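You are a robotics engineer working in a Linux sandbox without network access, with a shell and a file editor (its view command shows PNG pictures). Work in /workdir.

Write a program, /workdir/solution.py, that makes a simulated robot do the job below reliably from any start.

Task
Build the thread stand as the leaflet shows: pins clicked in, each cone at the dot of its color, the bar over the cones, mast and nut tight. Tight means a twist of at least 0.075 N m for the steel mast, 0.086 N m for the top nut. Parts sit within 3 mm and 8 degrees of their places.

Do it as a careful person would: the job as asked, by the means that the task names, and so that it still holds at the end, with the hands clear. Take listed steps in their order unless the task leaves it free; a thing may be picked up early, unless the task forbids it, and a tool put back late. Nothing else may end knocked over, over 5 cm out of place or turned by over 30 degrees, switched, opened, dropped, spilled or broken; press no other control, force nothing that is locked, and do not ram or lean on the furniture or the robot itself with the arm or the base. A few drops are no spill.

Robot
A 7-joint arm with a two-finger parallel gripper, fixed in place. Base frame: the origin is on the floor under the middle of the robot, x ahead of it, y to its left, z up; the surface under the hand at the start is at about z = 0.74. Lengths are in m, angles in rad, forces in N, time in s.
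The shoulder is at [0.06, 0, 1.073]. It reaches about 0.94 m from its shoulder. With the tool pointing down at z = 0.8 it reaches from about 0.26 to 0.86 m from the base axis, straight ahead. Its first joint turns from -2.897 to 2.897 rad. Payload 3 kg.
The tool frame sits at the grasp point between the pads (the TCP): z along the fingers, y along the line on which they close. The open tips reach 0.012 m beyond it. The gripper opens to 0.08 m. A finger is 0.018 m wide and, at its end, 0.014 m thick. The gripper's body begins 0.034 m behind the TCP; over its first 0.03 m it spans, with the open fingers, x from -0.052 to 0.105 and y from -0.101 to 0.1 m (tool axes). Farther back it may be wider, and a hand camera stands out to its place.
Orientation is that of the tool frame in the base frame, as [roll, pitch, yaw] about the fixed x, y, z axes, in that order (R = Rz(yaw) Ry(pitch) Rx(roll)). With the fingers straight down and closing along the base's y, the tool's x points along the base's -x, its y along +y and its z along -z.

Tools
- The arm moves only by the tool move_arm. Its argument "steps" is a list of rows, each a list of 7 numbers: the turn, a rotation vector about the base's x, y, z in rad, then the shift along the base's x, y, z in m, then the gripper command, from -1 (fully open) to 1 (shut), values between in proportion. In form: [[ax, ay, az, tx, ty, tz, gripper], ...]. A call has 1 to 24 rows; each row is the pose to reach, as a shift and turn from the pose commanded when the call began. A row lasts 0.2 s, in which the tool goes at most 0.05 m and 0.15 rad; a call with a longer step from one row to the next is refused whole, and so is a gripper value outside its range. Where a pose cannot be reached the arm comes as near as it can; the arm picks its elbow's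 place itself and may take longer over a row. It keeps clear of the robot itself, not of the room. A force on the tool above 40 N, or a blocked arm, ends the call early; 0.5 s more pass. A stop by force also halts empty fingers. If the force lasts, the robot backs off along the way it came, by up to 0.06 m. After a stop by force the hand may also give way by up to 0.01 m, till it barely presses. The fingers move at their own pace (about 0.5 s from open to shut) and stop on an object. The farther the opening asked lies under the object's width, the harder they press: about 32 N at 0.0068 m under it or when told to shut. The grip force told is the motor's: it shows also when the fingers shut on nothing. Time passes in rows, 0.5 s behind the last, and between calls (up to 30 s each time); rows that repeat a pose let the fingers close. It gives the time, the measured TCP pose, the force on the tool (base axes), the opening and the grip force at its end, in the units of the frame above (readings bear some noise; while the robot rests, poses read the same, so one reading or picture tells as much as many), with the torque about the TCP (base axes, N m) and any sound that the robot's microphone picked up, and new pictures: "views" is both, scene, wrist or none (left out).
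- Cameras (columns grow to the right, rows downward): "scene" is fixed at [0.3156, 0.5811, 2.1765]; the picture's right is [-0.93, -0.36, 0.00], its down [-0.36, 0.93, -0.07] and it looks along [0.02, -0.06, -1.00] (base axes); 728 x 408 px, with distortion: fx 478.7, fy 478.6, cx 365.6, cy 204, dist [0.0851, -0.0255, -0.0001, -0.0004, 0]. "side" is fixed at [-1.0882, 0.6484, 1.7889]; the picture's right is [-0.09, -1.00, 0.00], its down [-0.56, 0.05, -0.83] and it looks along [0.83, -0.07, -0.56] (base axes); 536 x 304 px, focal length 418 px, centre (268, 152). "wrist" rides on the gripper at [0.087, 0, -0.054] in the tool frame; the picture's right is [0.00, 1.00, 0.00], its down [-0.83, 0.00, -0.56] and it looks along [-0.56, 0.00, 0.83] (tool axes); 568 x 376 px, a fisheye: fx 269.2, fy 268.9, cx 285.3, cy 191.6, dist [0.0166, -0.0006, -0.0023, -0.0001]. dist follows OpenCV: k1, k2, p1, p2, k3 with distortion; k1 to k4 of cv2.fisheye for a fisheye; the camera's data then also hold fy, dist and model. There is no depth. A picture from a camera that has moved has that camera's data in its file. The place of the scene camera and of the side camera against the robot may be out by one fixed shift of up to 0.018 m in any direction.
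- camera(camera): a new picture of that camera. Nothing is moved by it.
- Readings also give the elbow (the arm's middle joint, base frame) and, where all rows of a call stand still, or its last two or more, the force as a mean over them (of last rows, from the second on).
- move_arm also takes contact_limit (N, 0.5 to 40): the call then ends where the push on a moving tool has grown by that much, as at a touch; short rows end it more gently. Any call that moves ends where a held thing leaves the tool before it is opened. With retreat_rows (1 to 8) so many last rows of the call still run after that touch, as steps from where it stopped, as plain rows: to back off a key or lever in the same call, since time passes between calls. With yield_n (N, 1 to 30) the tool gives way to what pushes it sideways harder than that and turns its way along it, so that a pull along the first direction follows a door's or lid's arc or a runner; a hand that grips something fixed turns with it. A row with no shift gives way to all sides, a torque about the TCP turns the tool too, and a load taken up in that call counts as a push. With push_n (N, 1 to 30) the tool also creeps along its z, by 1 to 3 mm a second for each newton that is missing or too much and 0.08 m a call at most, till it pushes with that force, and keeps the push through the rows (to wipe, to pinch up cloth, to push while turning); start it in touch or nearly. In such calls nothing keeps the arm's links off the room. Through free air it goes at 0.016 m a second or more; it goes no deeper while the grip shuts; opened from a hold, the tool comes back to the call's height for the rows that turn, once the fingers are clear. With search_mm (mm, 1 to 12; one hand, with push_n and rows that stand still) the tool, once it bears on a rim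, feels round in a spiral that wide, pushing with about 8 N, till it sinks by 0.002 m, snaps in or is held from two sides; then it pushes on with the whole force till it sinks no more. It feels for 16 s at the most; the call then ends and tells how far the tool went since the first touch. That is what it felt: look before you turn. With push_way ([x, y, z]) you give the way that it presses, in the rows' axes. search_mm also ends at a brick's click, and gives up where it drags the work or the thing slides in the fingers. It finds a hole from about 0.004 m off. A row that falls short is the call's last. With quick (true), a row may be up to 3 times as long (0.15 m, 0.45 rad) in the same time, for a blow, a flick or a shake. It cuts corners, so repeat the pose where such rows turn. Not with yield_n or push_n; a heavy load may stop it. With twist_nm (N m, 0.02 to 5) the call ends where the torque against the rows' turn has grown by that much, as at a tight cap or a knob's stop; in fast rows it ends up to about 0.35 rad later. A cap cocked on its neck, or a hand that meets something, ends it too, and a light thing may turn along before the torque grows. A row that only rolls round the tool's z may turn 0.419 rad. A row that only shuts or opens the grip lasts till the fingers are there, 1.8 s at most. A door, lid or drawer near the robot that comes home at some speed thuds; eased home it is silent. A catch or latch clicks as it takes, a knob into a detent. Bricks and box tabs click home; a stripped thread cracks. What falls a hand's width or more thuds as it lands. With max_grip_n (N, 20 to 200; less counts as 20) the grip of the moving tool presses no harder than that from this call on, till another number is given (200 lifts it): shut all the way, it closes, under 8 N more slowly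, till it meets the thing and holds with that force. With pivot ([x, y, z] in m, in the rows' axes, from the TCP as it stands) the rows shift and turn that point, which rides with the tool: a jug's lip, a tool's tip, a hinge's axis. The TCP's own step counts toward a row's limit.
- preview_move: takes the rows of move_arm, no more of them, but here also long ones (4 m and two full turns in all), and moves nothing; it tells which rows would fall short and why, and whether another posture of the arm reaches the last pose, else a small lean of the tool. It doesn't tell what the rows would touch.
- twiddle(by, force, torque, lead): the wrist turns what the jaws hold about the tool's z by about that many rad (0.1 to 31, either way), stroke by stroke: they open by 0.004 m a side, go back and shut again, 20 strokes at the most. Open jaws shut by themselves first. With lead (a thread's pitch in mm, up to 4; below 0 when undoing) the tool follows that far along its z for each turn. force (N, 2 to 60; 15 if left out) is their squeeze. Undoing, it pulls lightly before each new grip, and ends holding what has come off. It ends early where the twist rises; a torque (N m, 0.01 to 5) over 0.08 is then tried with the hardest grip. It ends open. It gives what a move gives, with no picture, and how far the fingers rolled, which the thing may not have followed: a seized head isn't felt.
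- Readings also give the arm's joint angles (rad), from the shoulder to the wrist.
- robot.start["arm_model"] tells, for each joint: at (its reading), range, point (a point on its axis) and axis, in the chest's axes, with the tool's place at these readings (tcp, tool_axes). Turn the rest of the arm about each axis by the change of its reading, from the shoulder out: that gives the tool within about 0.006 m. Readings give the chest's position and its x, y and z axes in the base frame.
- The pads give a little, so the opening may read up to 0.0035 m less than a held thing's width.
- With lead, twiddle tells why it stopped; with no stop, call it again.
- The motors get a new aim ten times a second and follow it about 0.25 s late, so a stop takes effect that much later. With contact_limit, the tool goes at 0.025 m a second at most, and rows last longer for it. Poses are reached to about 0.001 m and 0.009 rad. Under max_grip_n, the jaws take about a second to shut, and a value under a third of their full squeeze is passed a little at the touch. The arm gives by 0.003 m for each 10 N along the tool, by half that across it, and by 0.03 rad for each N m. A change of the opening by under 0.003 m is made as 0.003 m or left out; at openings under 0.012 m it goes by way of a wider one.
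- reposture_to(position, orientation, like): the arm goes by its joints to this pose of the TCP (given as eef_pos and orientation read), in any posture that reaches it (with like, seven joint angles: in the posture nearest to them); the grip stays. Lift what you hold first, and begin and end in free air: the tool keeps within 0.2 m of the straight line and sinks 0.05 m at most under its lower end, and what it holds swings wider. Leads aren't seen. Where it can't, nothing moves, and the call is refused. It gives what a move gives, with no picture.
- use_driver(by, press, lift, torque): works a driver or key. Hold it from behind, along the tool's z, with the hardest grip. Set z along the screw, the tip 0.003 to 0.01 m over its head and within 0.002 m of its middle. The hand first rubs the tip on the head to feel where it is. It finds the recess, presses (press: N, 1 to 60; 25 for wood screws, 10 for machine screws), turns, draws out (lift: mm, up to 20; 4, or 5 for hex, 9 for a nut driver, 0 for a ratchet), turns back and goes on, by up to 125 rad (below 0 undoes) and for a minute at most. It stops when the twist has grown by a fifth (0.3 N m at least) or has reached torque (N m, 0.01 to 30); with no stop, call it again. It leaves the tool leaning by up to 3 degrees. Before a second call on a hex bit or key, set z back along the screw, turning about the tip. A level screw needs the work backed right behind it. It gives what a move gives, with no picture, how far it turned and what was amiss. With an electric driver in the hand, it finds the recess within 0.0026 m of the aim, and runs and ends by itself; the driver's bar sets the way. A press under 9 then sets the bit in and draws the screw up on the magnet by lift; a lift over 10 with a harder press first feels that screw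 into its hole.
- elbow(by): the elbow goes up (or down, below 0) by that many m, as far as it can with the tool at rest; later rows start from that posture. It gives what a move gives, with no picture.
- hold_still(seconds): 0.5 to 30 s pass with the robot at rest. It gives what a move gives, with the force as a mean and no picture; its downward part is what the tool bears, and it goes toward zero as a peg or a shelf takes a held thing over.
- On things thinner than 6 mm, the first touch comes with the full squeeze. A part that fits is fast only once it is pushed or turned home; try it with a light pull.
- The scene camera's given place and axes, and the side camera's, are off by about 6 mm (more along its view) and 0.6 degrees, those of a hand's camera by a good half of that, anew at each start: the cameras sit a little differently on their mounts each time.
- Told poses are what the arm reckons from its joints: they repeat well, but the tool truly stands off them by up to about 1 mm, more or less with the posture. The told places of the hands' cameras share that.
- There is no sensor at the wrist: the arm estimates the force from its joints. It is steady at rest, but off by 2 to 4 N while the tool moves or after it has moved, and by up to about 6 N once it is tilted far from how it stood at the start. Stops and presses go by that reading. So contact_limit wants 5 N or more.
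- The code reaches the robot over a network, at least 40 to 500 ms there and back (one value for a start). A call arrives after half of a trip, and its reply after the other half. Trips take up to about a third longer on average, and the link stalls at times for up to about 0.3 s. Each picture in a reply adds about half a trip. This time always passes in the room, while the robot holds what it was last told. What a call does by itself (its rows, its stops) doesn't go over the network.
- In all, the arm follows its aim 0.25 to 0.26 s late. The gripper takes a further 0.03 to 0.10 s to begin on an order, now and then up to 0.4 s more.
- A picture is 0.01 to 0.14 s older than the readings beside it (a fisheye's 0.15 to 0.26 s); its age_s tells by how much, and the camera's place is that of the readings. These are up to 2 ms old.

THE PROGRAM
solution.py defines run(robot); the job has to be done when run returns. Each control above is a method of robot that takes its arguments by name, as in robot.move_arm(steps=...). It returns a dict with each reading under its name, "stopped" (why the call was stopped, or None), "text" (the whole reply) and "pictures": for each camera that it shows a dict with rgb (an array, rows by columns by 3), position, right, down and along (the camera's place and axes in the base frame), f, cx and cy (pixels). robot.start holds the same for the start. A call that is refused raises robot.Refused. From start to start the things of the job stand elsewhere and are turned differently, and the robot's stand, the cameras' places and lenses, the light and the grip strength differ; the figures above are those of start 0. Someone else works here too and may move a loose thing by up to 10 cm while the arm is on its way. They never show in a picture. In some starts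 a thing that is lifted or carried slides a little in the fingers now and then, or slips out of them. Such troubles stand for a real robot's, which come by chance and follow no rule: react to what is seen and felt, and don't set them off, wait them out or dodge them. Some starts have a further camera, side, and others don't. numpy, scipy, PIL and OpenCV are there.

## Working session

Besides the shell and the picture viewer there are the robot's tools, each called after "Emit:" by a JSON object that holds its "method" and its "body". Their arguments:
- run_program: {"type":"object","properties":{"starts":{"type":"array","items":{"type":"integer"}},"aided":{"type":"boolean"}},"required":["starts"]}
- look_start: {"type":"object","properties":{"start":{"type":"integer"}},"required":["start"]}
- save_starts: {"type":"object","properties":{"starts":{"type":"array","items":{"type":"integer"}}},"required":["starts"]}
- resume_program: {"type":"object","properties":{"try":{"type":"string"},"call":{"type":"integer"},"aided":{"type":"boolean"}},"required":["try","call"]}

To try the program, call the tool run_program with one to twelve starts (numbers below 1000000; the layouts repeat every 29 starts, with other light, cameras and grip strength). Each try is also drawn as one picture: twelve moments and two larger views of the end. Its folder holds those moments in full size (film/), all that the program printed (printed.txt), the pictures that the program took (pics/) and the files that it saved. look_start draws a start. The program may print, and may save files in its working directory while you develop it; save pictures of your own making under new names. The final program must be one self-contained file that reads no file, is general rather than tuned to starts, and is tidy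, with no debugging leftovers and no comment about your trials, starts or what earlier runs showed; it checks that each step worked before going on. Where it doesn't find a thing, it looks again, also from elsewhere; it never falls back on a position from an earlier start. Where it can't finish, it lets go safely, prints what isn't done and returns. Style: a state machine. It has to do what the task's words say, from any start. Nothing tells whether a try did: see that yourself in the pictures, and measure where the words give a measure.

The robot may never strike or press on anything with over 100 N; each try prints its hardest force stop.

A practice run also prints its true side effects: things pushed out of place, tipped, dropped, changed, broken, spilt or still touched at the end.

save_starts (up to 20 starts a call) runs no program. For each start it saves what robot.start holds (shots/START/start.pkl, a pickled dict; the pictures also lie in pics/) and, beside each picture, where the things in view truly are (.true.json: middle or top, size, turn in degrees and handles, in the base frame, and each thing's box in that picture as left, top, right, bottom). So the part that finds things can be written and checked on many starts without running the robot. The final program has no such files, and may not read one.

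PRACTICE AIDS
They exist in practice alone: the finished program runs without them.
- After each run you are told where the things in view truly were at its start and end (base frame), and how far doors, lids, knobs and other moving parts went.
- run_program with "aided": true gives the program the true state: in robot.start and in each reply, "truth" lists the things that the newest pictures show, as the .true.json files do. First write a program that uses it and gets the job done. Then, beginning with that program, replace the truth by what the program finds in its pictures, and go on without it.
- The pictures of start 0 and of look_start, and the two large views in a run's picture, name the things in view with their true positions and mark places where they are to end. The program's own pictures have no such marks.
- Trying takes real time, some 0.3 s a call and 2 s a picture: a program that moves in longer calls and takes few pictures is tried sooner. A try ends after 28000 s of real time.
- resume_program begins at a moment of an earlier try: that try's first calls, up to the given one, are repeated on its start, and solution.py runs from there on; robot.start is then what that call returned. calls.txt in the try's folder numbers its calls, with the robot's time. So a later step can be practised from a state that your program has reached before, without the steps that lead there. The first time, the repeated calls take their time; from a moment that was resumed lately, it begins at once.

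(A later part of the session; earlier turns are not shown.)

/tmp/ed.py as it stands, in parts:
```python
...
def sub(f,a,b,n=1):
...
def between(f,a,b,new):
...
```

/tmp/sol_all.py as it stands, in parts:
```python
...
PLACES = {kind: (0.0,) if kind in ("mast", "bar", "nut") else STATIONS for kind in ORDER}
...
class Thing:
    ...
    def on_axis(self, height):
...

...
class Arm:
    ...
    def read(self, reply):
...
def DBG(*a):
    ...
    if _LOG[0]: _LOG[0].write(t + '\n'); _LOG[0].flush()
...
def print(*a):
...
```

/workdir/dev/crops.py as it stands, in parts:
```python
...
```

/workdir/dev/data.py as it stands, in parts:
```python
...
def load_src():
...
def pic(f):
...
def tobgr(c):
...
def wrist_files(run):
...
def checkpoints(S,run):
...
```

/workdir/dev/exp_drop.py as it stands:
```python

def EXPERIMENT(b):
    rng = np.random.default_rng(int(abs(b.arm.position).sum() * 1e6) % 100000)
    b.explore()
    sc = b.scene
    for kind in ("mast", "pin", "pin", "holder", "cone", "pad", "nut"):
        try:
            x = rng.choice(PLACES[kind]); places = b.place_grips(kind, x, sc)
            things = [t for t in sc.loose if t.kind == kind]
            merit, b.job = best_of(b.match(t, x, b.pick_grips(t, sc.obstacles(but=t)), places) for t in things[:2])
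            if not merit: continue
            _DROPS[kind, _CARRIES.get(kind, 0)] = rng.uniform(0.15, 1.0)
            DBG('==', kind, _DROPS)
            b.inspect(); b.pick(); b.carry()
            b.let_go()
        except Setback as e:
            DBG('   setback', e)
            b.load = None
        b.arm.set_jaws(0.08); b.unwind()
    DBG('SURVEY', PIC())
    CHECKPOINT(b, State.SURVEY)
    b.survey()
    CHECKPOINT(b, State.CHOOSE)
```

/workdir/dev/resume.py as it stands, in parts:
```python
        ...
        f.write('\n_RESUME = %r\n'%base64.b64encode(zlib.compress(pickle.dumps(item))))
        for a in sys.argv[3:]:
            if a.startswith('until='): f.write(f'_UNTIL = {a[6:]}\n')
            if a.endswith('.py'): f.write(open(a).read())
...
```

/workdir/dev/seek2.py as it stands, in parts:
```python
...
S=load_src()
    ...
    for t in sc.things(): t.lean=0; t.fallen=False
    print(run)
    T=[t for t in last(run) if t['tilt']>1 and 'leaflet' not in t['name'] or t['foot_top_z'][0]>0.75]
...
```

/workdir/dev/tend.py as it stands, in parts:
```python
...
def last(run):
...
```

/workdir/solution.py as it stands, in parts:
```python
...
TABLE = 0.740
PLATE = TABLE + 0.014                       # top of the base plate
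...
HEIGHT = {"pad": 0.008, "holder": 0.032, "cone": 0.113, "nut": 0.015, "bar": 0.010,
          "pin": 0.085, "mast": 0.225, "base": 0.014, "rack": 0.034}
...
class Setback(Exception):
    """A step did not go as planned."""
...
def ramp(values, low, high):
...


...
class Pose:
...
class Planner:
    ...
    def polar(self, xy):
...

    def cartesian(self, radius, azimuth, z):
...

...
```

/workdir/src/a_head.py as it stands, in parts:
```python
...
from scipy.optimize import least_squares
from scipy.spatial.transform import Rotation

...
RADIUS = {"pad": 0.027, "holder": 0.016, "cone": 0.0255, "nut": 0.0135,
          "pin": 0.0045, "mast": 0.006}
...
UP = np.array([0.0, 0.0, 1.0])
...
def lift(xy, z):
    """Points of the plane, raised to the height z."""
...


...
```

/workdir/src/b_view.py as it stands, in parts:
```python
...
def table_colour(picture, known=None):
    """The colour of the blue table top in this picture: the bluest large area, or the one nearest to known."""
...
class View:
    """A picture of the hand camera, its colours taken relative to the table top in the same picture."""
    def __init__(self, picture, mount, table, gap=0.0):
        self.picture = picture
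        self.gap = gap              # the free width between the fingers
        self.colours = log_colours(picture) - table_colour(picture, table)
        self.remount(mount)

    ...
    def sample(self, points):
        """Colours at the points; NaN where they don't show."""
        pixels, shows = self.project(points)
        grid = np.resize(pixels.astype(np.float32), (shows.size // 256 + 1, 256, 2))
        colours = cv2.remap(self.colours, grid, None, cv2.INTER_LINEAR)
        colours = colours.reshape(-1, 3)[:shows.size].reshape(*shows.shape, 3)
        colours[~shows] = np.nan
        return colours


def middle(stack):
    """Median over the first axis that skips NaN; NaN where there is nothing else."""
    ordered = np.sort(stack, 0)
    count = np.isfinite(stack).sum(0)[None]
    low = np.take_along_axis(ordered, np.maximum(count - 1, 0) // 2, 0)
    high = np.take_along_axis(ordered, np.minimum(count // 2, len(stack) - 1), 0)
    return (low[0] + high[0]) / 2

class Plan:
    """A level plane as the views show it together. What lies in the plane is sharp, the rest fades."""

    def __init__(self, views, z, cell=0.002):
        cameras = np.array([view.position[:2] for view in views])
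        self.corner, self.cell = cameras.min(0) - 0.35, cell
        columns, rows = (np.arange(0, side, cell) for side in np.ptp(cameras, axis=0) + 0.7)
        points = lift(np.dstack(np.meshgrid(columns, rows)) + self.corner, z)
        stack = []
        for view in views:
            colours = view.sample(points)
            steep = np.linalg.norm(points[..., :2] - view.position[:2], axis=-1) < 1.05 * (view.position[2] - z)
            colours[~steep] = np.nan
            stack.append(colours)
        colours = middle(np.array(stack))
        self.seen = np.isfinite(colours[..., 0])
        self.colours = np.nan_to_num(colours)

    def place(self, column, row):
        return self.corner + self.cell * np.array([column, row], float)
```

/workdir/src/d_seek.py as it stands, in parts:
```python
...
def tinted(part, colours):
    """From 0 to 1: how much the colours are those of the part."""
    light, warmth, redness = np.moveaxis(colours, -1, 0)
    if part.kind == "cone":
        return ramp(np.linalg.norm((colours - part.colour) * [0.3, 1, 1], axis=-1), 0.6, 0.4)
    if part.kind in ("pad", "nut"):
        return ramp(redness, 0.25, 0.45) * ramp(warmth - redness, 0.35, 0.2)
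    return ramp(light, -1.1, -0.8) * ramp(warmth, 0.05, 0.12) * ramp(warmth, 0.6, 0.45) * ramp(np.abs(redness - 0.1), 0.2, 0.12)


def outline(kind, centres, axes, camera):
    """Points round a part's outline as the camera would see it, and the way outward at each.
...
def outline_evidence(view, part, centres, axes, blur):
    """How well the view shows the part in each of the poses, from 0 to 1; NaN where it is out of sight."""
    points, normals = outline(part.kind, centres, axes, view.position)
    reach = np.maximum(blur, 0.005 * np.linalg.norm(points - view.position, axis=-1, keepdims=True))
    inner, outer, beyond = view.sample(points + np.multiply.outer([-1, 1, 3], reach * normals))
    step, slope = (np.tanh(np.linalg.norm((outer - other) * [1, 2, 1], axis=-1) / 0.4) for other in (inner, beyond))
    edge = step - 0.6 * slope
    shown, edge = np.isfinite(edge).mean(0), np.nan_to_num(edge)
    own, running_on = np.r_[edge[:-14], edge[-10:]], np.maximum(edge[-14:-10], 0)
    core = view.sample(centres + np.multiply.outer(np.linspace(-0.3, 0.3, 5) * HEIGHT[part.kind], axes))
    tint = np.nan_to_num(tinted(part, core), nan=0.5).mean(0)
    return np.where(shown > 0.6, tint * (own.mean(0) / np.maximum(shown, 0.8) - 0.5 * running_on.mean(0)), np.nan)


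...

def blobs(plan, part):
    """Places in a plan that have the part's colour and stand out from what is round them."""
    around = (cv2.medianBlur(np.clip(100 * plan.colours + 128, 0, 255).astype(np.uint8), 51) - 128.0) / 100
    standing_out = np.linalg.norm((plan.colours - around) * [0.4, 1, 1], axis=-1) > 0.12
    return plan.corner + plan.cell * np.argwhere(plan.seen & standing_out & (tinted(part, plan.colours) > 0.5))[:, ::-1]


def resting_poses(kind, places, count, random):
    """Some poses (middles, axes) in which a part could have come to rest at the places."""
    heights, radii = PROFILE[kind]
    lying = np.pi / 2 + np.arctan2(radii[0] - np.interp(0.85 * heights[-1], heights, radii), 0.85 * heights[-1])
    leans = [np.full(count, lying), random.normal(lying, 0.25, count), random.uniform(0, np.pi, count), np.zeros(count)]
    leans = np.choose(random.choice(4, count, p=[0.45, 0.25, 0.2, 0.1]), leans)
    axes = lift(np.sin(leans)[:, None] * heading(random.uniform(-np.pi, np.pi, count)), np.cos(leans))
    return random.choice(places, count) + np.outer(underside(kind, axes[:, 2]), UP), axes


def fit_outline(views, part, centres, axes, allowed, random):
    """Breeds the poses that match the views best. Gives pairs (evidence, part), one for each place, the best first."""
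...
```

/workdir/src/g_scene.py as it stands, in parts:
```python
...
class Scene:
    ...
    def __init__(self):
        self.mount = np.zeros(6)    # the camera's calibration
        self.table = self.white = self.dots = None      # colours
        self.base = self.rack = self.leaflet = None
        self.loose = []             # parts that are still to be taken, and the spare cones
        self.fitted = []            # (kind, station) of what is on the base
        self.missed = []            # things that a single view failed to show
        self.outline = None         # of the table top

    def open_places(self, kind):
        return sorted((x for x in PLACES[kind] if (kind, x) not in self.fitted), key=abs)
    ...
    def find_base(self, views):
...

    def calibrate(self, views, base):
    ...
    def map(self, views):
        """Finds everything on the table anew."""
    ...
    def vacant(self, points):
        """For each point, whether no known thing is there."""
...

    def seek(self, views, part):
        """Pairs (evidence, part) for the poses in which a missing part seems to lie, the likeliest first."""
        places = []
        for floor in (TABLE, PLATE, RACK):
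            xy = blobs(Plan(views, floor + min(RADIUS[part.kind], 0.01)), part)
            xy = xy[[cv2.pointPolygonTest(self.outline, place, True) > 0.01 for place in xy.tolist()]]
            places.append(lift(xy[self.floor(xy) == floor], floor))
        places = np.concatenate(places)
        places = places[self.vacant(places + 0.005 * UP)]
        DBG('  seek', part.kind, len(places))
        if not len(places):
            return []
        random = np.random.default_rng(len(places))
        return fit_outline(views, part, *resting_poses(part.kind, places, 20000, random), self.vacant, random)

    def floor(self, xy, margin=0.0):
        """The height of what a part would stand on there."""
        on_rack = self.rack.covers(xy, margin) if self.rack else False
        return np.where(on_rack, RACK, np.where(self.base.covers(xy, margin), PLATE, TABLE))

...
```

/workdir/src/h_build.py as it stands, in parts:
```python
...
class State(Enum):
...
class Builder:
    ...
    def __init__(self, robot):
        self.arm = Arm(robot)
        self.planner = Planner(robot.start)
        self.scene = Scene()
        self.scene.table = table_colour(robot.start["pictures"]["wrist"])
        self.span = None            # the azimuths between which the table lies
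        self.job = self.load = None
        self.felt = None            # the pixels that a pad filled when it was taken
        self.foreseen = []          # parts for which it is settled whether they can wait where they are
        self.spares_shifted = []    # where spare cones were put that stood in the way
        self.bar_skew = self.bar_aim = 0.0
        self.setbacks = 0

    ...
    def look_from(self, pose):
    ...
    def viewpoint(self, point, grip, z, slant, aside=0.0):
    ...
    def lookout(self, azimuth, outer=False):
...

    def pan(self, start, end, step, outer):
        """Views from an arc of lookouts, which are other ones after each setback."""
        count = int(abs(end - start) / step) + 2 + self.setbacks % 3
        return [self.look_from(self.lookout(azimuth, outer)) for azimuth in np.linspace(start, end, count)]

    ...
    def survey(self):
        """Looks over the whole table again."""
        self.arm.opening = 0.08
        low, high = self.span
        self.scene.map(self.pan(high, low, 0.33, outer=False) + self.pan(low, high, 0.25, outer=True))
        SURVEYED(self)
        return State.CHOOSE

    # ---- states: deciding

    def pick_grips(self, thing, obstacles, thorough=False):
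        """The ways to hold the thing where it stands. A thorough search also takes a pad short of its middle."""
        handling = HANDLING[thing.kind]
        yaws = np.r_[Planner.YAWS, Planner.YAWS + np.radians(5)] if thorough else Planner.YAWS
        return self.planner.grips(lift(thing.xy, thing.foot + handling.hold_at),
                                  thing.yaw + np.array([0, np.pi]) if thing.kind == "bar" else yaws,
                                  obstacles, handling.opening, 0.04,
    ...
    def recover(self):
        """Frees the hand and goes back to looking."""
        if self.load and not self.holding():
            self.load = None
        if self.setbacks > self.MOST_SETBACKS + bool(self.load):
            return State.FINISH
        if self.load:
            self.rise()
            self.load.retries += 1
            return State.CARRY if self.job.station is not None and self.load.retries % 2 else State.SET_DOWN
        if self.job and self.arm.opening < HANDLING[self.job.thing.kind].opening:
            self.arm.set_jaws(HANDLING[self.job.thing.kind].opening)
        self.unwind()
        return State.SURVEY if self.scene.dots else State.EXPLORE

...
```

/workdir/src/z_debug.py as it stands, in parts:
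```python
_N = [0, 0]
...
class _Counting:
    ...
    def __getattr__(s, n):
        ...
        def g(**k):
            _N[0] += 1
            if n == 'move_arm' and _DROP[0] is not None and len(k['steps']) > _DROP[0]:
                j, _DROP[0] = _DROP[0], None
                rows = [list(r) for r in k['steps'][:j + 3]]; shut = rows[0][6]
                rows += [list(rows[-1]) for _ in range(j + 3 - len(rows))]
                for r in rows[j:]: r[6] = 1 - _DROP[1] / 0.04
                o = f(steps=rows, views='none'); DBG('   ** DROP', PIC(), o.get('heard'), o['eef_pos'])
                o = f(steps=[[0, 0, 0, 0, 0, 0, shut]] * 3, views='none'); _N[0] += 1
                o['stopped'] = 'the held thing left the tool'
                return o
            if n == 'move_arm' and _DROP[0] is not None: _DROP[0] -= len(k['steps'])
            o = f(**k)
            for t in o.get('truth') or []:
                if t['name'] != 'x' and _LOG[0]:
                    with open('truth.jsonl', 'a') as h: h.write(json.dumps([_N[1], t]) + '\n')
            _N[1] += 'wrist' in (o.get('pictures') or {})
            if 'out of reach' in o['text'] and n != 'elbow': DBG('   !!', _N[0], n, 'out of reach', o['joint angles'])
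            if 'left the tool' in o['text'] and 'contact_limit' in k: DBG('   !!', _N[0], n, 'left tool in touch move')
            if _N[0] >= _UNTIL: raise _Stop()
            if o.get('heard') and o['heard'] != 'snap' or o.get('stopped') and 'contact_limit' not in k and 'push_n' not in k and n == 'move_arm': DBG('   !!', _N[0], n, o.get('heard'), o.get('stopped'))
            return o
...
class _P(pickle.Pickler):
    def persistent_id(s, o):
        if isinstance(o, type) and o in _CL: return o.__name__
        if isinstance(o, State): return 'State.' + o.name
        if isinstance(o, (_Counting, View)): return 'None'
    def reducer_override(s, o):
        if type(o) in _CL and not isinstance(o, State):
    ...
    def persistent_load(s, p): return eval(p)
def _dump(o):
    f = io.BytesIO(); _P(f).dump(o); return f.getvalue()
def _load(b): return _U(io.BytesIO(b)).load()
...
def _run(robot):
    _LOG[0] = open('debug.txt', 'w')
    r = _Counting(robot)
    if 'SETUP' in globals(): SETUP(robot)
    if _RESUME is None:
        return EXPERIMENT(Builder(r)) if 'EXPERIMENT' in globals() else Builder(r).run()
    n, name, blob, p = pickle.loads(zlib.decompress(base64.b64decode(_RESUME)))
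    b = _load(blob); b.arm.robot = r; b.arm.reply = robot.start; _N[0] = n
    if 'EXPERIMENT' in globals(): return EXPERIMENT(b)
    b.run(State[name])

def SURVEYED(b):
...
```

View /workdir/v/a.png

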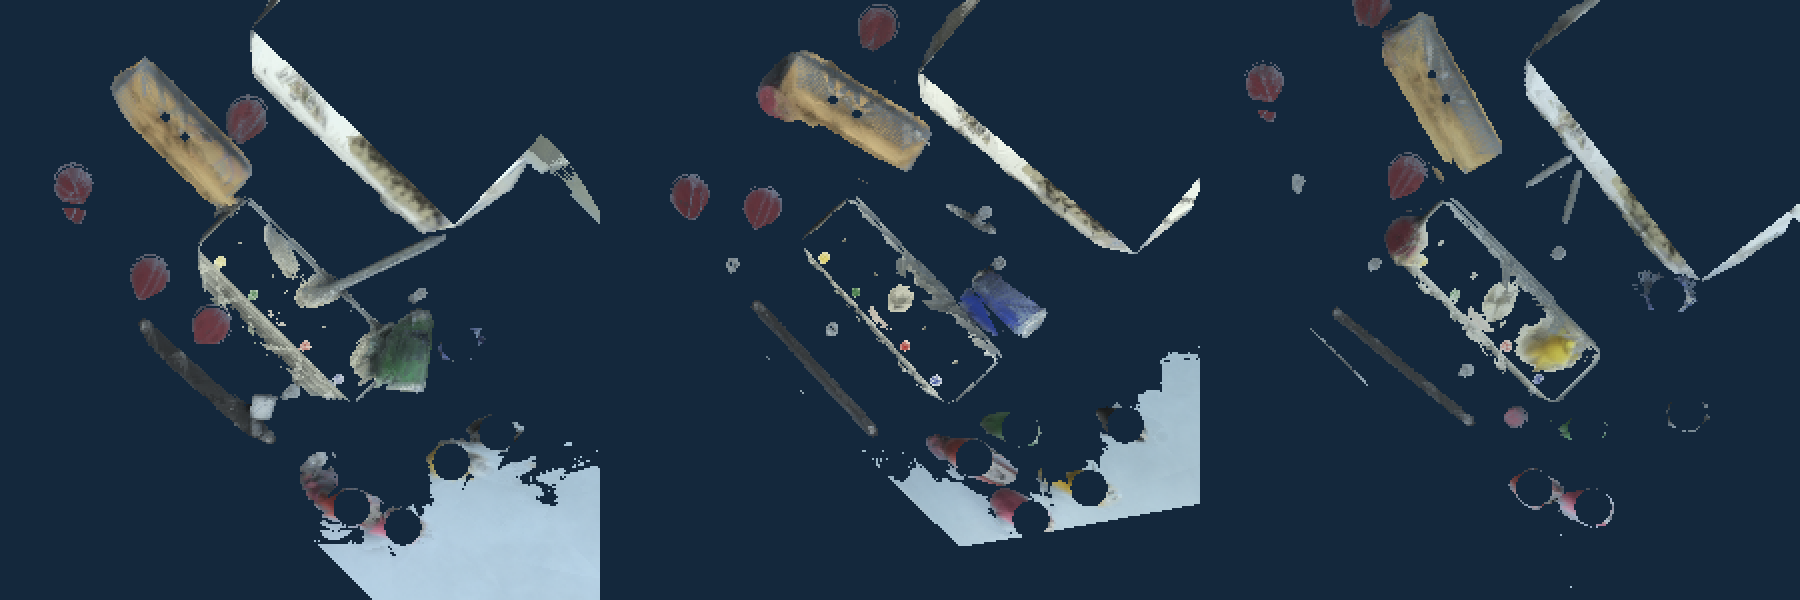

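```bash
cd /workdir && python3 - <<'E'
import sys; sys.path.insert(0,'dev')
from ed import *
between('b_view.py','class Plan:','    def place(self','''def colours_at(views, points):
    """The colours of the points, as those views show them that look steeply down on them."""
    stack = []
    for view in views:
        colours, offset = view.sample(points), points - view.position
        colours[np.linalg.norm(offset[..., :2], axis=-1) > -1.05 * offset[..., 2]] = np.nan
        stack.append(colours)
    return middle(np.array(stack))


class Plan:
    """A level plane as the views show it together. What lies in the plane is sharp, the rest fades."""

    def __init__(self, views, z, cell=0.002):
        cameras = np.array([view.position[:2] for view in views])
        self.corner, self.cell = cameras.min(0) - 0.35, cell
        columns, rows = (np.arange(0, side, cell) for side in np.ptp(cameras, axis=0) + 0.7)
        colours = colours_at(views, lift(np.dstack(np.meshgrid(columns, rows)) + self.corner, z))
        self.seen = np.isfinite(colours[..., 0])
        self.colours = np.nan_to_num(colours)

''')
between('d_seek.py','def blobs(plan, part):','def resting_poses','')
between('g_scene.py','    def seek(self, views, part):','    def floor(self','''    def traces(self, views, part):
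        """Places that have the part's colour now, and did not look so when the table was first seen."""
        low, high = self.outline.min((0, 1)), self.outline.max((0, 1))
        xy = np.dstack(np.meshgrid(*map(np.arange, low, high, [0.003] * 2))).reshape(-1, 2)
        xy = xy[[cv2.pointPolygonTest(self.outline, place, True) > 0.01 for place in xy.tolist()]]
        places = lift(xy, self.floor(xy))
        points = places + min(RADIUS[part.kind], 0.01) * UP
        now, before = colours_at(views, points), colours_at(self.first_views, points)
        changed = np.linalg.norm((now - before) * [0.4, 1, 1], axis=1) > 0.13
        return places[changed & (tinted(part, now) > 0.5) & self.vacant(points)]

    def seek(self, views, part):
        """Pairs (evidence, part) for the poses in which a missing part seems to lie, the likeliest first."""
        places = self.traces(views, part)
        DBG('  seek', part.kind, len(places))
        if not len(places):
            return []
        tree, random = KDTree(places[:, :2]), np.random.default_rng(len(places))
        return fit_outline(views, part, *resting_poses(part.kind, places, 15000, random),
                           lambda centres: (tree.query(centres[:, :2])[0] < 0.006) & self.vacant(centres), random)

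''')
sub('a_head.py','from scipy.spatial.transform','from scipy.spatial import KDTree\nfrom scipy.spatial.transform')
sub('g_scene.py','''        self.outline = None         # of the table top
''','''        self.outline = None         # of the table top
        self.first_views = None     # from when nothing had been touched
''')
E
cat >> dev/crops.py <<'E'
def first_views(S,run,sc):
    import re
    r=glob.glob(f'/workdir/runs/{run}*')[0]; n=int(re.search(r'views (\d+)',open(r+'/debug.txt').read()).group(1))
    return [S.View(pic(f),sc.mount,sc.table) for f in wrist_files(run)[1:n+1]]
E
sed -i 's/^    print(run)$/    print(run); sc.first_views=first_views(S,run,sc)/' dev/seek2.py; python3 dev/seek2.py
```

```text
032_start10
  seek mast 1689
  mast 13s []
      0.54 [0.642, 0.502, 0.756] yaw 25 lean 95
      0.42 [0.66, 0.51, 0.756] yaw 24 lean 95
      0.42 [0.624, 0.494, 0.759] yaw 27 lean 94
      0.38 [0.588, 0.477, 0.76] yaw 27 lean 96
  seek pin 1748
  pin 12s [([0.498, 0.525, 0.759], 119.0, 90), ([0.632, 0.385, 0.758], 48.0, 90)]
      0.47 [0.408, 0.573, 0.755] yaw -137 lean 89
      0.46 [0.634, 0.385, 0.76] yaw 47 lean 91
      0.44 [0.618, 0.438, 0.751] yaw 136 lean 81
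      0.40 [0.703, 0.529, 0.75] yaw -151 lean 86
  seek holder 1691
  holder 9s [([0.47, 0.294, 0.753], 82.0, 99)]
      0.65 [0.47, 0.292, 0.757] yaw -100 lean 92
      0.43 [0.7, 0.327, 0.763] yaw 6 lean 6
      0.39 [0.675, 0.325, 0.762] yaw 136 lean 100
      0.37 [0.391, 0.512, 0.763] yaw 156 lean 37
  seek cone 820
  cone 13s [([0.694, 0.377, 0.762], 239.0, 95)]
      0.49 [0.694, 0.378, 0.764] yaw 79 lean 94
      0.35 [0.681, 0.382, 0.778] yaw 65 lean 102
      0.30 [0.7, 0.397, 0.761] yaw 73 lean 93
      0.29 [0.668, 0.37, 0.787] yaw 108 lean 70
  seek pad 409
  pad 7s []
      0.45 [0.305, 0.474, 0.767] yaw -66 lean 94
      0.44 [0.395, 0.418, 0.75] yaw 26 lean 12
      0.43 [0.446, 0.704, 0.765] yaw 84 lean 73
      0.43 [0.299, 0.487, 0.753] yaw 3 lean 162
032_start14
  seek mast 770
  mast 12s []
      0.53 [0.448, 0.334, 0.871] yaw -14 lean 0
      0.48 [0.449, 0.335, 0.905] yaw 51 lean 1
      0.37 [0.449, 0.336, 0.851] yaw 161 lean 0
      0.36 [0.448, 0.334, 0.933] yaw 45 lean 3
  seek pin 742
  pin 10s [([0.554, 0.458, 0.745], -30.0, 90), ([0.498, 0.364, 0.745], -48.0, 90)]
      0.68 [0.554, 0.457, 0.746] yaw -29 lean 91
      0.43 [0.499, 0.369, 0.745] yaw 128 lean 93
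      0.40 [0.798, 0.123, 0.779] yaw 1 lean 21
      0.39 [0.442, 0.334, 0.817] yaw 55 lean 174
  seek holder 890
  holder 7s []
      0.39 [0.505, 0.206, 0.769] yaw 139 lean 147
      0.39 [0.56, 0.368, 0.766] yaw -130 lean 139
      0.37 [0.682, 0.502, 0.754] yaw -10 lean 95
      0.37 [0.376, 0.34, 0.773] yaw 128 lean 174
  seek cone 399
  cone 10s [([0.606, 0.335, 0.762], 148.0, 95)]
      0.66 [0.606, 0.334, 0.763] yaw 140 lean 94
      0.49 [0.596, 0.33, 0.779] yaw 126 lean 115
      0.40 [0.608, 0.315, 0.786] yaw 155 lean 73
      0.40 [0.588, 0.325, 0.797] yaw 119 lean 124
  seek pad 457
  pad 6s [([0.259, 0.637, 0.763], 227.0, 50)]
      0.52 [0.413, 0.746, 0.75] yaw -37 lean 177
      0.51 [0.259, 0.635, 0.768] yaw 37 lean 131
      0.49 [0.137, 0.49, 0.754] yaw -174 lean 23
      0.48 [0.274, 0.647, 0.775] yaw 126 lean 91
032_start15
  seek mast 939
  mast 14s []
      0.44 [0.504, 0.315, 0.871] yaw 61 lean 1
      0.43 [0.504, 0.316, 0.894] yaw -132 lean 1
      0.36 [0.454, 0.646, 0.764] yaw -64 lean 85
      0.34 [0.503, 0.316, 0.914] yaw 3 lean 0
  seek pin 948
  pin 12s [([0.577, 0.51, 0.745], 33.0, 90), ([0.612, 0.473, 0.745], 74.0, 90)]
      0.56 [0.577, 0.509, 0.746] yaw 32 lean 91
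      0.49 [0.613, 0.473, 0.745] yaw 74 lean 92
      0.41 [0.492, 0.592, 0.757] yaw 110 lean 101
      0.36 [0.386, 0.406, 0.759] yaw -104 lean 86
  seek holder 950
  holder 9s []
      0.43 [0.377, 0.382, 0.757] yaw -159 lean 93
      0.38 [0.705, 0.471, 0.755] yaw 108 lean 85
      0.36 [0.585, 0.281, 0.769] yaw -27 lean 90
      0.32 [0.393, 0.426, 0.767] yaw 107 lean 119
  seek cone 329
  cone 13s [([0.591, 0.243, 0.81], 246.0, 0)]
      0.51 [0.59, 0.243, 0.812] yaw -11 lean 1
      0.42 [0.574, 0.246, 0.825] yaw -24 lean 2
      0.38 [0.6, 0.241, 0.787] yaw 172 lean 84
      0.38 [0.58, 0.227, 0.828] yaw 1 lean 6
  seek pad 354
  pad 8s [([0.361, 0.413, 0.756], 145.0, 29)]
      0.53 [0.361, 0.41, 0.761] yaw 126 lean 26
      0.47 [0.31, 0.766, 0.75] yaw 129 lean 7
      0.47 [0.348, 0.5, 0.77] yaw -176 lean 84
      0.47 [0.152, 0.64, 0.753] yaw 131 lean 11
```

```bash
cd /workdir && python3 - <<'E'
import sys; sys.path.insert(0,'dev')
from ed import *
sub('b_view.py','''        self.gap = gap              # the free width between the fingers
''','''        self.gap = gap              # the free width between the fingers
        self.earlier = None         # the view from the same place before anything was touched
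''')
sub('b_view.py','''        colours[~shows] = np.nan
        return colours
''','''        colours[~shows] = np.nan
        return colours

    def changed(self, points):
        """From 0 to 1: how much the points look different from what they did in the earlier view."""
        if not self.earlier:
            return np.ones(points.shape[:-1])
        change = (self.sample(points) - self.earlier.sample(points)) * [0.5, 1, 1]
        return ramp(np.nan_to_num(np.linalg.norm(change, axis=-1)), 0.06, 0.14)
''')
between('b_view.py','def colours_at(views, points):','    def place(self','''class Plan:
    """A level plane as the views show it together. What lies in the plane is sharp, the rest fades."""

    def __init__(self, views, z, cell=0.002):
        cameras = np.array([view.position[:2] for view in views])
        self.corner, self.cell = cameras.min(0) - 0.35, cell
        columns, rows = (np.arange(0, side, cell) for side in np.ptp(cameras, axis=0) + 0.7)
        points = lift(np.dstack(np.meshgrid(columns, rows)) + self.corner, z)
        stack = []
        for view in views:
            colours = view.sample(points)
            steep = np.linalg.norm(points[..., :2] - view.position[:2], axis=-1) < 1.05 * (view.position[2] - z)
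            colours[~steep] = np.nan
            stack.append(colours)
        colours = middle(np.array(stack))
        self.seen = np.isfinite(colours[..., 0])
        self.colours = np.nan_to_num(colours)

''')
sub('g_scene.py','''        self.first_views = None     # from when nothing had been touched
''','')
between('g_scene.py','        now, before = colours_at(','    def seek(','''        colours = np.array([view.sample(points) for view in views if view.earlier])
        votes = (np.nan_to_num(tinted(part, colours)) * [view.changed(points) for view in views if view.earlier]).sum(0)
        return places[(votes > np.maximum(1.5, 0.25 * np.isfinite(colours[..., 0]).sum(0))) & self.vacant(points)]

''')
sub('d_seek.py','''    core = view.sample(centres + np.multiply.outer(np.linspace(-0.3, 0.3, 5) * HEIGHT[part.kind], axes))
    tint = np.nan_to_num(tinted(part, core), nan=0.5).mean(0)
''','''    core = centres + np.multiply.outer(np.linspace(-0.3, 0.3, 5) * HEIGHT[part.kind], axes)
    tint = (np.nan_to_num(tinted(part, view.sample(core)), nan=0.5) * view.changed(core)).mean(0)
''')
between('h_build.py','    def pan(self, start','    # ---- states: deciding','''    def arc(self, step, outer):
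        """Lookouts from one end of the table to the other, which are other ones after each setback."""
        count = int(np.ptp(self.span) / step) + 2 + self.setbacks % 3
        return [self.lookout(azimuth, outer) for azimuth in np.linspace(*self.span, count)]

    # ---- states: getting to know the table

    def explore(self):
        """Follows the table to both its ends, finds the base and calibrates the camera on it."""
        def has_table(view, azimuth):
            line = np.array([self.planner.cartesian(radius, azimuth, TABLE) for radius in np.arange(0.4, 0.85, 0.01)])
            return (np.abs(view.sample(line)[:, 1:]).max(1) < 0.12).sum() >= 8

        scene, step = self.scene, 0.33 - 0.04 * (self.setbacks % 3)
        self.arm.line(lift(self.arm.position[:2], self.SURVEY_HEIGHT))
        first = self.planner.polar(self.arm.position)[1]
        inner = {first: self.look_from(self.lookout(first))}
        for way in (step, -step):
            azimuth = first
            while azimuth * np.sign(way) < self.WIDEST_AZIMUTH - 0.15 and has_table(inner[azimuth], azimuth + way):
                azimuth += way
                inner[azimuth] = self.look_from(self.lookout(azimuth))
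        scene.table = np.median([table_colour(view.picture) for view in inner.values()], 0)
        self.span = min(inner), max(inner)
        tour = [(self.lookout(azimuth), View(inner[azimuth].picture, scene.mount, scene.table))
                for azimuth in sorted(inner, reverse=True)]
        tour += [(pose, self.look_from(pose)) for pose in self.arc(0.25, outer=True)]

        base = scene.find_base([view for _, view in tour])
        if not base:
            raise Setback("the base is not to be seen")
        centre, azimuth = lift(base.xy, PLATE), self.planner.polar(base.xy)[1]
        for turn, tilt, slant in ((-1.4, 0, 0.3), (0, 0, 0.3), (1.5, 0, 0.3), (1.5, -0.35, 0.6), (3.0, 0, 0.3)):
            pose = self.viewpoint(centre, Pose(centre, azimuth + turn, tilt), 1.04, slant)
            tour.append((pose, self.look_from(pose)))
        views = [view for _, view in tour]
        scene.calibrate(views, base)
        DBG('mount', scene.mount[:3] * 1e3, np.degrees(scene.mount[3:]), 'views', len(views), 'az', np.degrees(self.span))
        scene.map(views)
        self.tour = tour
        SURVEYED(self)
        return State.CHOOSE

    def survey(self):
        """Looks over the whole table again, from where it was first seen; if setbacks go on, from elsewhere too."""
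        self.arm.opening = 0.08
        views = []
        for pose, earlier in self.tour:
            views.append(self.look_from(pose))
            views[-1].earlier = earlier
        if self.setbacks > 2:
            views += [self.look_from(pose) for pose in self.arc(0.25, outer=self.setbacks % 2)]
        self.scene.map(views)
        SURVEYED(self)
        return State.CHOOSE

''')
sub('h_build.py','''        self.job = self.load = None
''','''        self.tour = []              # the poses from which the table was first seen, with their views
        self.job = self.load = None
''')
sub('h_build.py','State.SURVEY if self.scene.dots else','State.SURVEY if self.tour else')
sub('z_debug.py','''        if isinstance(o, (_Counting, View)): return 'None'
''','''        if isinstance(o, _Counting): return 'None'
        if isinstance(o, View): return '_view(%r, %r)' % (o.picture.get('_n'), o.gap)
''')
sub('z_debug.py','''def _dump(o):''','''def _view(n, gap):
    v = object.__new__(View); v.picture = {'_n': n}; v.gap = gap; return v
def _revive(b, root):
    import glob
    F = sorted(glob.glob(root + '/pics/*_wrist.png'), key=lambda f: int(f.split('/')[-1].split('_')[0]))
    for _, v in getattr(b, 'tour', []):
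        n = v.picture['_n']; p = json.load(open(F[n].replace('.png', '.json'))); p['rgb'] = cv2.imread(F[n])[..., ::-1].copy(); p['_n'] = n
        v.__init__(p, b.scene.mount, b.scene.table, v.gap)
    b.root = root
def _dump(o):''')
sub('z_debug.py','''            _N[1] += 'wrist' in (o.get('pictures') or {})
''','''            if 'wrist' in (o.get('pictures') or {}): _N[1] += 1; o['pictures']['wrist']['_n'] = _N[1]
''')
sub('z_debug.py','''    n, name, blob, p = pickle.loads(zlib.decompress(base64.b64decode(_RESUME)))
    b = _load(blob);''','''    n, name, blob, p = pickle.loads(zlib.decompress(base64.b64decode(_RESUME)))
    b = _load(blob); _revive(b, getattr(b, 'root', _ROOT));''')
s=open('dev/resume.py').read()
s=s.replace("        for a in sys.argv[3:]:\n            if a.startswith","        f.write('_ROOT = %r\\n'%glob.glob(f'/workdir/runs/{sys.argv[1]}*')[0])\n        for a in sys.argv[3:]:\n            if a.startswith")
open('dev/resume.py','w').write(s)
s=open('dev/exp_drop.py').read().replace('rng.uniform(0.15, 1.0)','rng.uniform(0.1, 0.85)').replace('"pad", "nut")','"pad", "nut")').replace("    b.explore()\n","    import os; DBG(os.getcwd(), os.path.exists('/workdir/runs/032_start10/pics'))\n    b.explore()\n")
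open('dev/exp_drop.py','w').write(s)
E
dev/build.sh; cat dev/exp_drop.py >> solution.py
```

```text
2271 solution.py
```

Emit:
{"method": "run_program", "body": {"starts": [16,20,21,22], "aided": true}}

```text
start 16: the program ran to its end; ended at 461 s after 165 calls; force stops 0; side effects: none; picture: runs/035_start16/film.png
truly, at the start (base frame, m): thread stand base middle [0.593, 0.318, 0.754], turned -41.0 degrees; felt pad middle [0.273, 0.473, 0.744], turned -52.0 degrees; cone holder middle [0.357, 0.465, 0.756], turned 40.0 degrees; yellow thread cone middle [0.823, 0.004, 0.796], turned -33.0 degrees; felt pad middle [0.207, 0.666, 0.744], turned 52.0 degrees; cone holder middle [0.761, 0.199, 0.756], turned -124.0 degrees; green thread cone middle [0.791, 0.134, 0.796], turned 32.0 degrees; felt pad middle [0.565, 0.539, 0.744], turned -136.0 degrees; cone holder middle [0.606, 0.479, 0.756], turned 116.0 degrees; red thread cone middle [0.706, 0.067, 0.796], turned 94.0 degrees; felt pad middle [0.274, 0.603, 0.744], turned -127.0 degrees; cone holder middle [0.375, 0.387, 0.756], turned -7.0 degrees; blue thread cone middle [0.852, 0.233, 0.796], turned -108.0 degrees; thread guide bar middle [0.469, 0.209, 0.745], turned -50.0 degrees; spool pin middle [0.507, 0.599, 0.788], turned -27.0 degrees; spool pin middle [0.47, 0.618, 0.788], turned -27.0 degrees
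truly, at the end (base frame, m): thread stand base middle [0.593, 0.318, 0.754], turned -41.0 degrees; felt pad middle [0.273, 0.473, 0.744], turned -52.0 degrees; cone holder middle [0.357, 0.465, 0.756], turned 40.0 degrees; yellow thread cone middle [0.823, 0.004, 0.796], turned -33.0 degrees; felt pad middle [0.204, 0.667, 0.744], turned 52.0 degrees; cone holder middle [0.761, 0.199, 0.756], turned -124.0 degrees; green thread cone middle [0.791, 0.134, 0.796], turned 32.0 degrees; felt pad middle [0.565, 0.539, 0.744], turned -136.0 degrees; cone holder middle [0.611, 0.457, 0.756], turned 129.0 degrees; red thread cone middle [0.804, 0.079, 0.762], turned 96.0 degrees; felt pad middle [0.274, 0.603, 0.744], turned -127.0 degrees; cone holder middle [0.375, 0.387, 0.756], turned -7.0 degrees; blue thread cone middle [0.852, 0.233, 0.796], turned -108.0 degrees; thread guide bar middle [0.469, 0.209, 0.745], turned -50.0 degrees; spool pin middle [0.676, 0.415, 0.745], turned 19.0 degrees; spool pin middle [0.59, 0.379, 0.758], turned 151.0 degrees

start 20: the program ran to its end; ended at 477 s after 170 calls; force stops 0; side effects: none; picture: runs/035_start20/film.png
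truly, at the start (base frame, m): thread stand base middle [0.657, 0.398, 0.754], turned 135.0 degrees; felt pad middle [0.563, 0.269, 0.744], turned 53.0 degrees; cone holder middle [0.294, 0.424, 0.756], turned -88.0 degrees; yellow thread cone middle [0.788, 0.065, 0.796], turned 20.0 degrees; felt pad middle [0.142, 0.525, 0.744], turned 156.0 degrees; cone holder middle [0.385, 0.466, 0.756], turned 36.0 degrees; green thread cone middle [0.728, 0.185, 0.796], turned -49.0 degrees; felt pad middle [0.467, 0.391, 0.744], turned 54.0 degrees; cone holder middle [0.49, 0.29, 0.756], turned 118.0 degrees; red thread cone middle [0.601, 0.088, 0.796], turned -69.0 degrees; felt pad middle [0.218, 0.652, 0.744], turned -150.0 degrees; cone holder middle [0.598, 0.193, 0.756], turned -150.0 degrees; blue thread cone middle [0.812, 0.213, 0.796], turned 61.0 degrees; thread guide bar middle [0.441, 0.235, 0.745], turned -50.0 degrees; spool pin middle [0.452, 0.598, 0.788], turned -50.0 degrees; spool pin middle [0.425, 0.63, 0.788], turned -50.0 degrees
truly, at the end (base frame, m): thread stand base middle [0.657, 0.398, 0.754], turned 135.0 degrees; felt pad middle [0.56, 0.269, 0.744], turned 52.0 degrees; cone holder middle [0.294, 0.424, 0.756], turned -88.0 degrees; yellow thread cone middle [0.788, 0.065, 0.796], turned 20.0 degrees; felt pad middle [0.142, 0.525, 0.744], turned 156.0 degrees; cone holder middle [0.385, 0.466, 0.756], turned 36.0 degrees; green thread cone middle [0.728, 0.185, 0.796], turned -49.0 degrees; felt pad middle [0.467, 0.39, 0.744], turned 54.0 degrees; cone holder middle [0.605, 0.351, 0.756], turned 101.0 degrees; red thread cone middle [0.608, 0.314, 0.762], turned 67.0 degrees; felt pad middle [0.218, 0.652, 0.744], turned -150.0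 degrees; cone holder middle [0.597, 0.193, 0.756], turned -152.0 degrees; blue thread cone middle [0.812, 0.213, 0.796], turned 61.0 degrees; thread guide bar middle [0.442, 0.235, 0.745], turned -50.0 degrees; spool pin middle [0.644, 0.461, 0.758], turned -139.0 degrees; spool pin middle [0.64, 0.142, 0.745], turned -111.0 degrees

start 21: the program ran to its end; ended at 483 s after 168 calls; force stops 0; side effects: none; picture: runs/035_start21/film.png
truly, at the start (base frame, m): thread stand base middle [0.473, 0.455, 0.754], turned -50.0 degrees; felt pad middle [0.456, 0.711, 0.744], turned -5.0 degrees; cone holder middle [0.116, 0.536, 0.756], turned -1.0 degrees; yellow thread cone middle [0.754, 0.089, 0.796], turned -141.0 degrees; felt pad middle [0.139, 0.684, 0.744], turned 69.0 degrees; cone holder middle [0.312, 0.456, 0.756], turned 171.0 degrees; green thread cone middle [0.635, 0.212, 0.796], turned 42.0 degrees; felt pad middle [0.548, 0.607, 0.744], turned -6.0 degrees; cone holder middle [0.255, 0.533, 0.756], turned 164.0 degrees; red thread cone middle [0.547, 0.18, 0.796], turned -52.0 degrees; felt pad middle [0.033, 0.714, 0.744], turned -108.0 degrees; cone holder middle [0.417, 0.332, 0.756], turned -124.0 degrees; blue thread cone middle [0.68, 0.303, 0.796], turned -121.0 degrees; thread guide bar middle [0.336, 0.311, 0.745], turned 131.0 degrees; spool pin middle [0.331, 0.688, 0.788], turned -43.0 degrees; spool pin middle [0.3, 0.717, 0.788], turned -43.0 degrees
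truly, at the end (base frame, m): thread stand base middle [0.473, 0.455, 0.754], turned -50.0 degrees; felt pad middle [0.456, 0.711, 0.744], turned -5.0 degrees; cone holder middle [0.116, 0.536, 0.756], turned -1.0 degrees; yellow thread cone middle [0.754, 0.089, 0.796], turned -141.0 degrees; felt pad middle [0.211, 0.629, 0.744], turned 83.0 degrees; cone holder middle [0.312, 0.456, 0.756], turned 171.0 degrees; green thread cone middle [0.635, 0.212, 0.796], turned 42.0 degrees; felt pad middle [0.548, 0.607, 0.744], turned -6.0 degrees; cone holder middle [0.255, 0.533, 0.756], turned 164.0 degrees; red thread cone middle [0.547, 0.18, 0.796], turned -52.0 degrees; felt pad middle [0.033, 0.714, 0.744], turned -108.0 degrees; cone holder middle [0.457, 0.372, 0.756], turned 31.0 degrees; blue thread cone middle [0.649, 0.482, 0.762], turned -51.0 degrees; thread guide bar middle [0.336, 0.311, 0.745], turned 131.0 degrees; spool pin middle [0.392, 0.551, 0.792], turned -53.0 degrees; spool pin middle [0.502, 0.42, 0.759], turned -123.0 degrees

start 22: the program ran to its end; ended at 482 s after 154 calls; force stops 1, the hardest at 40 N; side effects: none; picture: runs/035_start22/film.png
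truly, at the start (base frame, m): thread stand base middle [0.577, 0.363, 0.754], turned -42.0 degrees; felt pad middle [0.23, 0.522, 0.744], turned -40.0 degrees; cone holder middle [0.391, 0.311, 0.756], turned 146.0 degrees; yellow thread cone middle [0.815, 0.02, 0.796], turned 159.0 degrees; felt pad middle [0.129, 0.624, 0.744], turned 178.0 degrees; cone holder middle [0.244, 0.405, 0.756], turned -17.0 degrees; green thread cone middle [0.712, 0.147, 0.796], turned -173.0 degrees; felt pad middle [0.519, 0.649, 0.744], turned 113.0 degrees; cone holder middle [0.623, 0.498, 0.756], turned -104.0 degrees; red thread cone middle [0.6, 0.168, 0.796], turned 63.0 degrees; felt pad middle [0.367, 0.487, 0.744], turned 54.0 degrees; cone holder middle [0.627, 0.012, 0.756], turned 161.0 degrees; blue thread cone middle [0.793, 0.188, 0.796], turned -119.0 degrees; thread guide bar middle [0.413, 0.219, 0.745], turned -46.0 degrees; spool pin middle [0.456, 0.562, 0.788], turned -45.0 degrees; spool pin middle [0.426, 0.592, 0.788], turned -45.0 degrees
truly, at the end (base frame, m): thread stand base middle [0.577, 0.363, 0.754], turned -42.0 degrees; felt pad middle [0.23, 0.522, 0.744], turned -40.0 degrees; cone holder middle [0.391, 0.311, 0.756], turned 146.0 degrees; yellow thread cone middle [0.815, 0.02, 0.796], turned 159.0 degrees; felt pad middle [0.265, 0.591, 0.744], turned 165.0 degrees; cone holder middle [0.244, 0.405, 0.756], turned -17.0 degrees; green thread cone middle [0.724, 0.144, 0.796], turned 164.0 degrees; felt pad middle [0.519, 0.649, 0.744], turned 113.0 degrees; cone holder middle [0.623, 0.498, 0.756], turned -104.0 degrees; red thread cone middle [0.692, 0.18, 0.761], turned 117.0 degrees; felt pad middle [0.367, 0.487, 0.744], turned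 54.0 degrees; cone holder middle [0.627, 0.012, 0.756], turned 161.0 degrees; blue thread cone middle [0.793, 0.188, 0.796], turned -119.0 degrees; thread guide bar middle [0.413, 0.219, 0.745], turned -46.0 degrees; spool pin middle [0.58, 0.567, 0.745], turned -125.0 degrees; spool pin middle [0.901, 0.282, 0.745], turned 8.0 degrees
```

```bash
cd /workdir && head -1 runs/035_start16/debug.txt; grep "setback\|!!" runs/035_start22/debug.txt | cut -c1-170; cat >> dev/crops.py <<'E'
def tour_views(S,run):
    C=checkpoints(S,run); B=C[-1][2]; S._revive(B,glob.glob(f'/workdir/runs/{run}*')[0]); sc=B.scene; a=C[-2][3]+1
    V=[S.View(pic(f),sc.mount,sc.table,0.08) for f in wrist_files(run)[a:a+len(B.tour)]]
    for v,(_,e) in zip(V,B.tour): v.earlier=e
    return B,V
E
cat > dev/seek2.py <<'E'
import sys,time; sys.path.insert(0,'/workdir/dev')
from crops import *
from tend import last
S=load_src(); ims=[]
COL={'035_start21':[-0.82,-0.8,-0.2]}
for run in sys.argv[1:] or ('035_start16','035_start20','035_start21','035_start22'):
    B,V=tour_views(S,run); sc=B.scene
    print(run,max(np.linalg.norm(v.position-v.earlier.position) for v in V))
    T=[t for t in last(run) if t['tilt']>1 and 'leaflet' not in t['name'] or t['foot_top_z'][0]>0.75]
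    P=S.Plan(V,0.752,0.0015); im=tobgr(P.colours)
    for kind in ('mast','pin','holder','cone','pad','nut'):
        if kind in ('holder','pad','nut') and len([t for t in sc.loose if t.kind==kind])==len(S.PLACES[kind]): continue
        t0=time.time(); part=S.Thing(kind,np.zeros(2),colour=np.array(COL.get(run,[-0.98,1.2,1.08])),fallen=True)
        if kind=='pin':
            ij=np.round((sc.traces(V,part)[:,:2]-P.corner)/P.cell).astype(int); im[ij[:,1],ij[:,0]]=(0,255,255)
        F=sc.seek(V,part)
        print(' ',kind,'%.0fs'%(time.time()-t0),[(t['centre'],t['yaw']+90,t['tilt']) for t in T if t['name'].endswith(kind)])
        seen=[]
        for e,t in F:
            c=t.on_axis(S.HEIGHT[kind]/2)
            if len(seen)<3 and all(np.linalg.norm(c-o)>0.03 for o in seen): seen.append(c); print('      %.2f'%e,c.round(3).tolist(),'yaw %.0f lean %.0f'%(np.degrees(t.yaw),np.degrees(t.lean)))
    c=((sc.base.xy-P.corner)/P.cell).astype(int); ims.append(np.pad(im,((300,300),(300,300),(0,0)))[c[1]+50:c[1]+550,c[0]+50:c[0]+550][::-1])
cv2.imwrite('v/a.png',np.hstack(ims))
E
python3 dev/seek2.py
```

```text
/workdir/runs/035_start16 True
   setback the mast slipped out of the fingers
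   setback the pin slipped out of the fingers
   setback the pin slipped out of the fingers
   !! 84 move_arm None stopped in row 12: the force on the tool passed its limit at 40 N (the readings are from after the stop); the commanded pose is now the measured on
   setback stopped on the way (stopped in row 12: the force on the tool passed its limit at 40 N (the readings are from after the stop); the commanded pose is now the mea
   setback the cone slipped out of the fingers
   setback the pad slipped out of the fingers
   setback a cone is no longer where it was
035_start16 0.001217010577687326
  seek mast 1516
  mast 13s []
      0.51 [0.48, 0.475, 0.749] yaw -18 lean 91
      0.39 [0.463, 0.468, 0.773] yaw 164 lean 86
  seek pin 1499
  pin 12s [([0.676, 0.415, 0.745], 109.0, 90), ([0.59, 0.379, 0.758], 241.0, 90)]
      0.57 [0.675, 0.415, 0.745] yaw -71 lean 88
      0.48 [0.589, 0.379, 0.76] yaw 60 lean 91
      0.42 [0.413, 0.494, 0.751] yaw 161 lean 83
  seek cone 435
  cone 12s [([0.804, 0.079, 0.762], 186.0, 95)]
      0.37 [0.802, 0.078, 0.766] yaw 6 lean 93
      0.33 [0.779, 0.087, 0.79] yaw -29 lean 122
  seek nut 905
  nut 8s []
      0.57 [0.61, 0.24, 0.762] yaw 158 lean 161
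      0.39 [0.774, 0.058, 0.764] yaw -114 lean 99
      0.35 [0.77, 0.087, 0.755] yaw -52 lean 70
035_start20 0.0020268604272036385
  seek mast 2062
  mast 11s []
      0.39 [0.672, 0.391, 0.757] yaw -49 lean 92
      0.36 [0.651, 0.415, 0.757] yaw 128 lean 89
      0.35 [0.633, 0.449, 0.754] yaw -56 lean 90
  seek pin 2107
  pin 10s [([0.644, 0.461, 0.758], -49.0, 90), ([0.64, 0.142, 0.745], -21.0, 90)]
      0.61 [0.639, 0.142, 0.747] yaw -20 lean 93
      0.42 [0.634, 0.438, 0.759] yaw -55 lean 92
      0.40 [0.607, 0.475, 0.755] yaw 108 lean 89
  seek cone 569
  cone 9s [([0.608, 0.314, 0.762], 157.0, 95)]
      0.43 [0.607, 0.313, 0.762] yaw 160 lean 95
035_start21 0.0015143219501680117
  seek mast 842
  mast 12s []
      0.15 [0.478, 0.37, 0.853] yaw 10 lean 19
      0.15 [0.524, 0.422, 0.761] yaw 24 lean 87
      0.14 [0.532, 0.401, 0.853] yaw -50 lean 2
  seek pin 828
  pin 11s [([0.502, 0.42, 0.759], -33.0, 90)]
      0.60 [0.392, 0.55, 0.794] yaw -101 lean 1
      0.39 [0.5, 0.43, 0.754] yaw -33 lean 88
      0.33 [0.614, 0.442, 0.78] yaw 152 lean 20
  seek cone 386
  cone 11s [([0.649, 0.482, 0.762], 39.0, 95)]
      0.59 [0.649, 0.482, 0.76] yaw 36 lean 94
      0.26 [0.643, 0.468, 0.788] yaw 41 lean 109
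035_start22 0.0021418009718246625
  seek mast 937
  mast 12s []
      0.46 [0.546, 0.431, 0.865] yaw 43 lean 0
      0.36 [0.547, 0.43, 0.906] yaw 128 lean 2
  seek pin 919
  pin 11s [([0.58, 0.567, 0.745], -35.0, 90), ([0.901, 0.282, 0.745], 98.0, 90)]
      0.60 [0.58, 0.566, 0.746] yaw -36 lean 89
      0.47 [0.901, 0.282, 0.745] yaw -83 lean 87
  seek cone 603
  cone 11s [([0.692, 0.18, 0.761], 207.0, 94)]
      0.46 [0.693, 0.183, 0.768] yaw 23 lean 99
```

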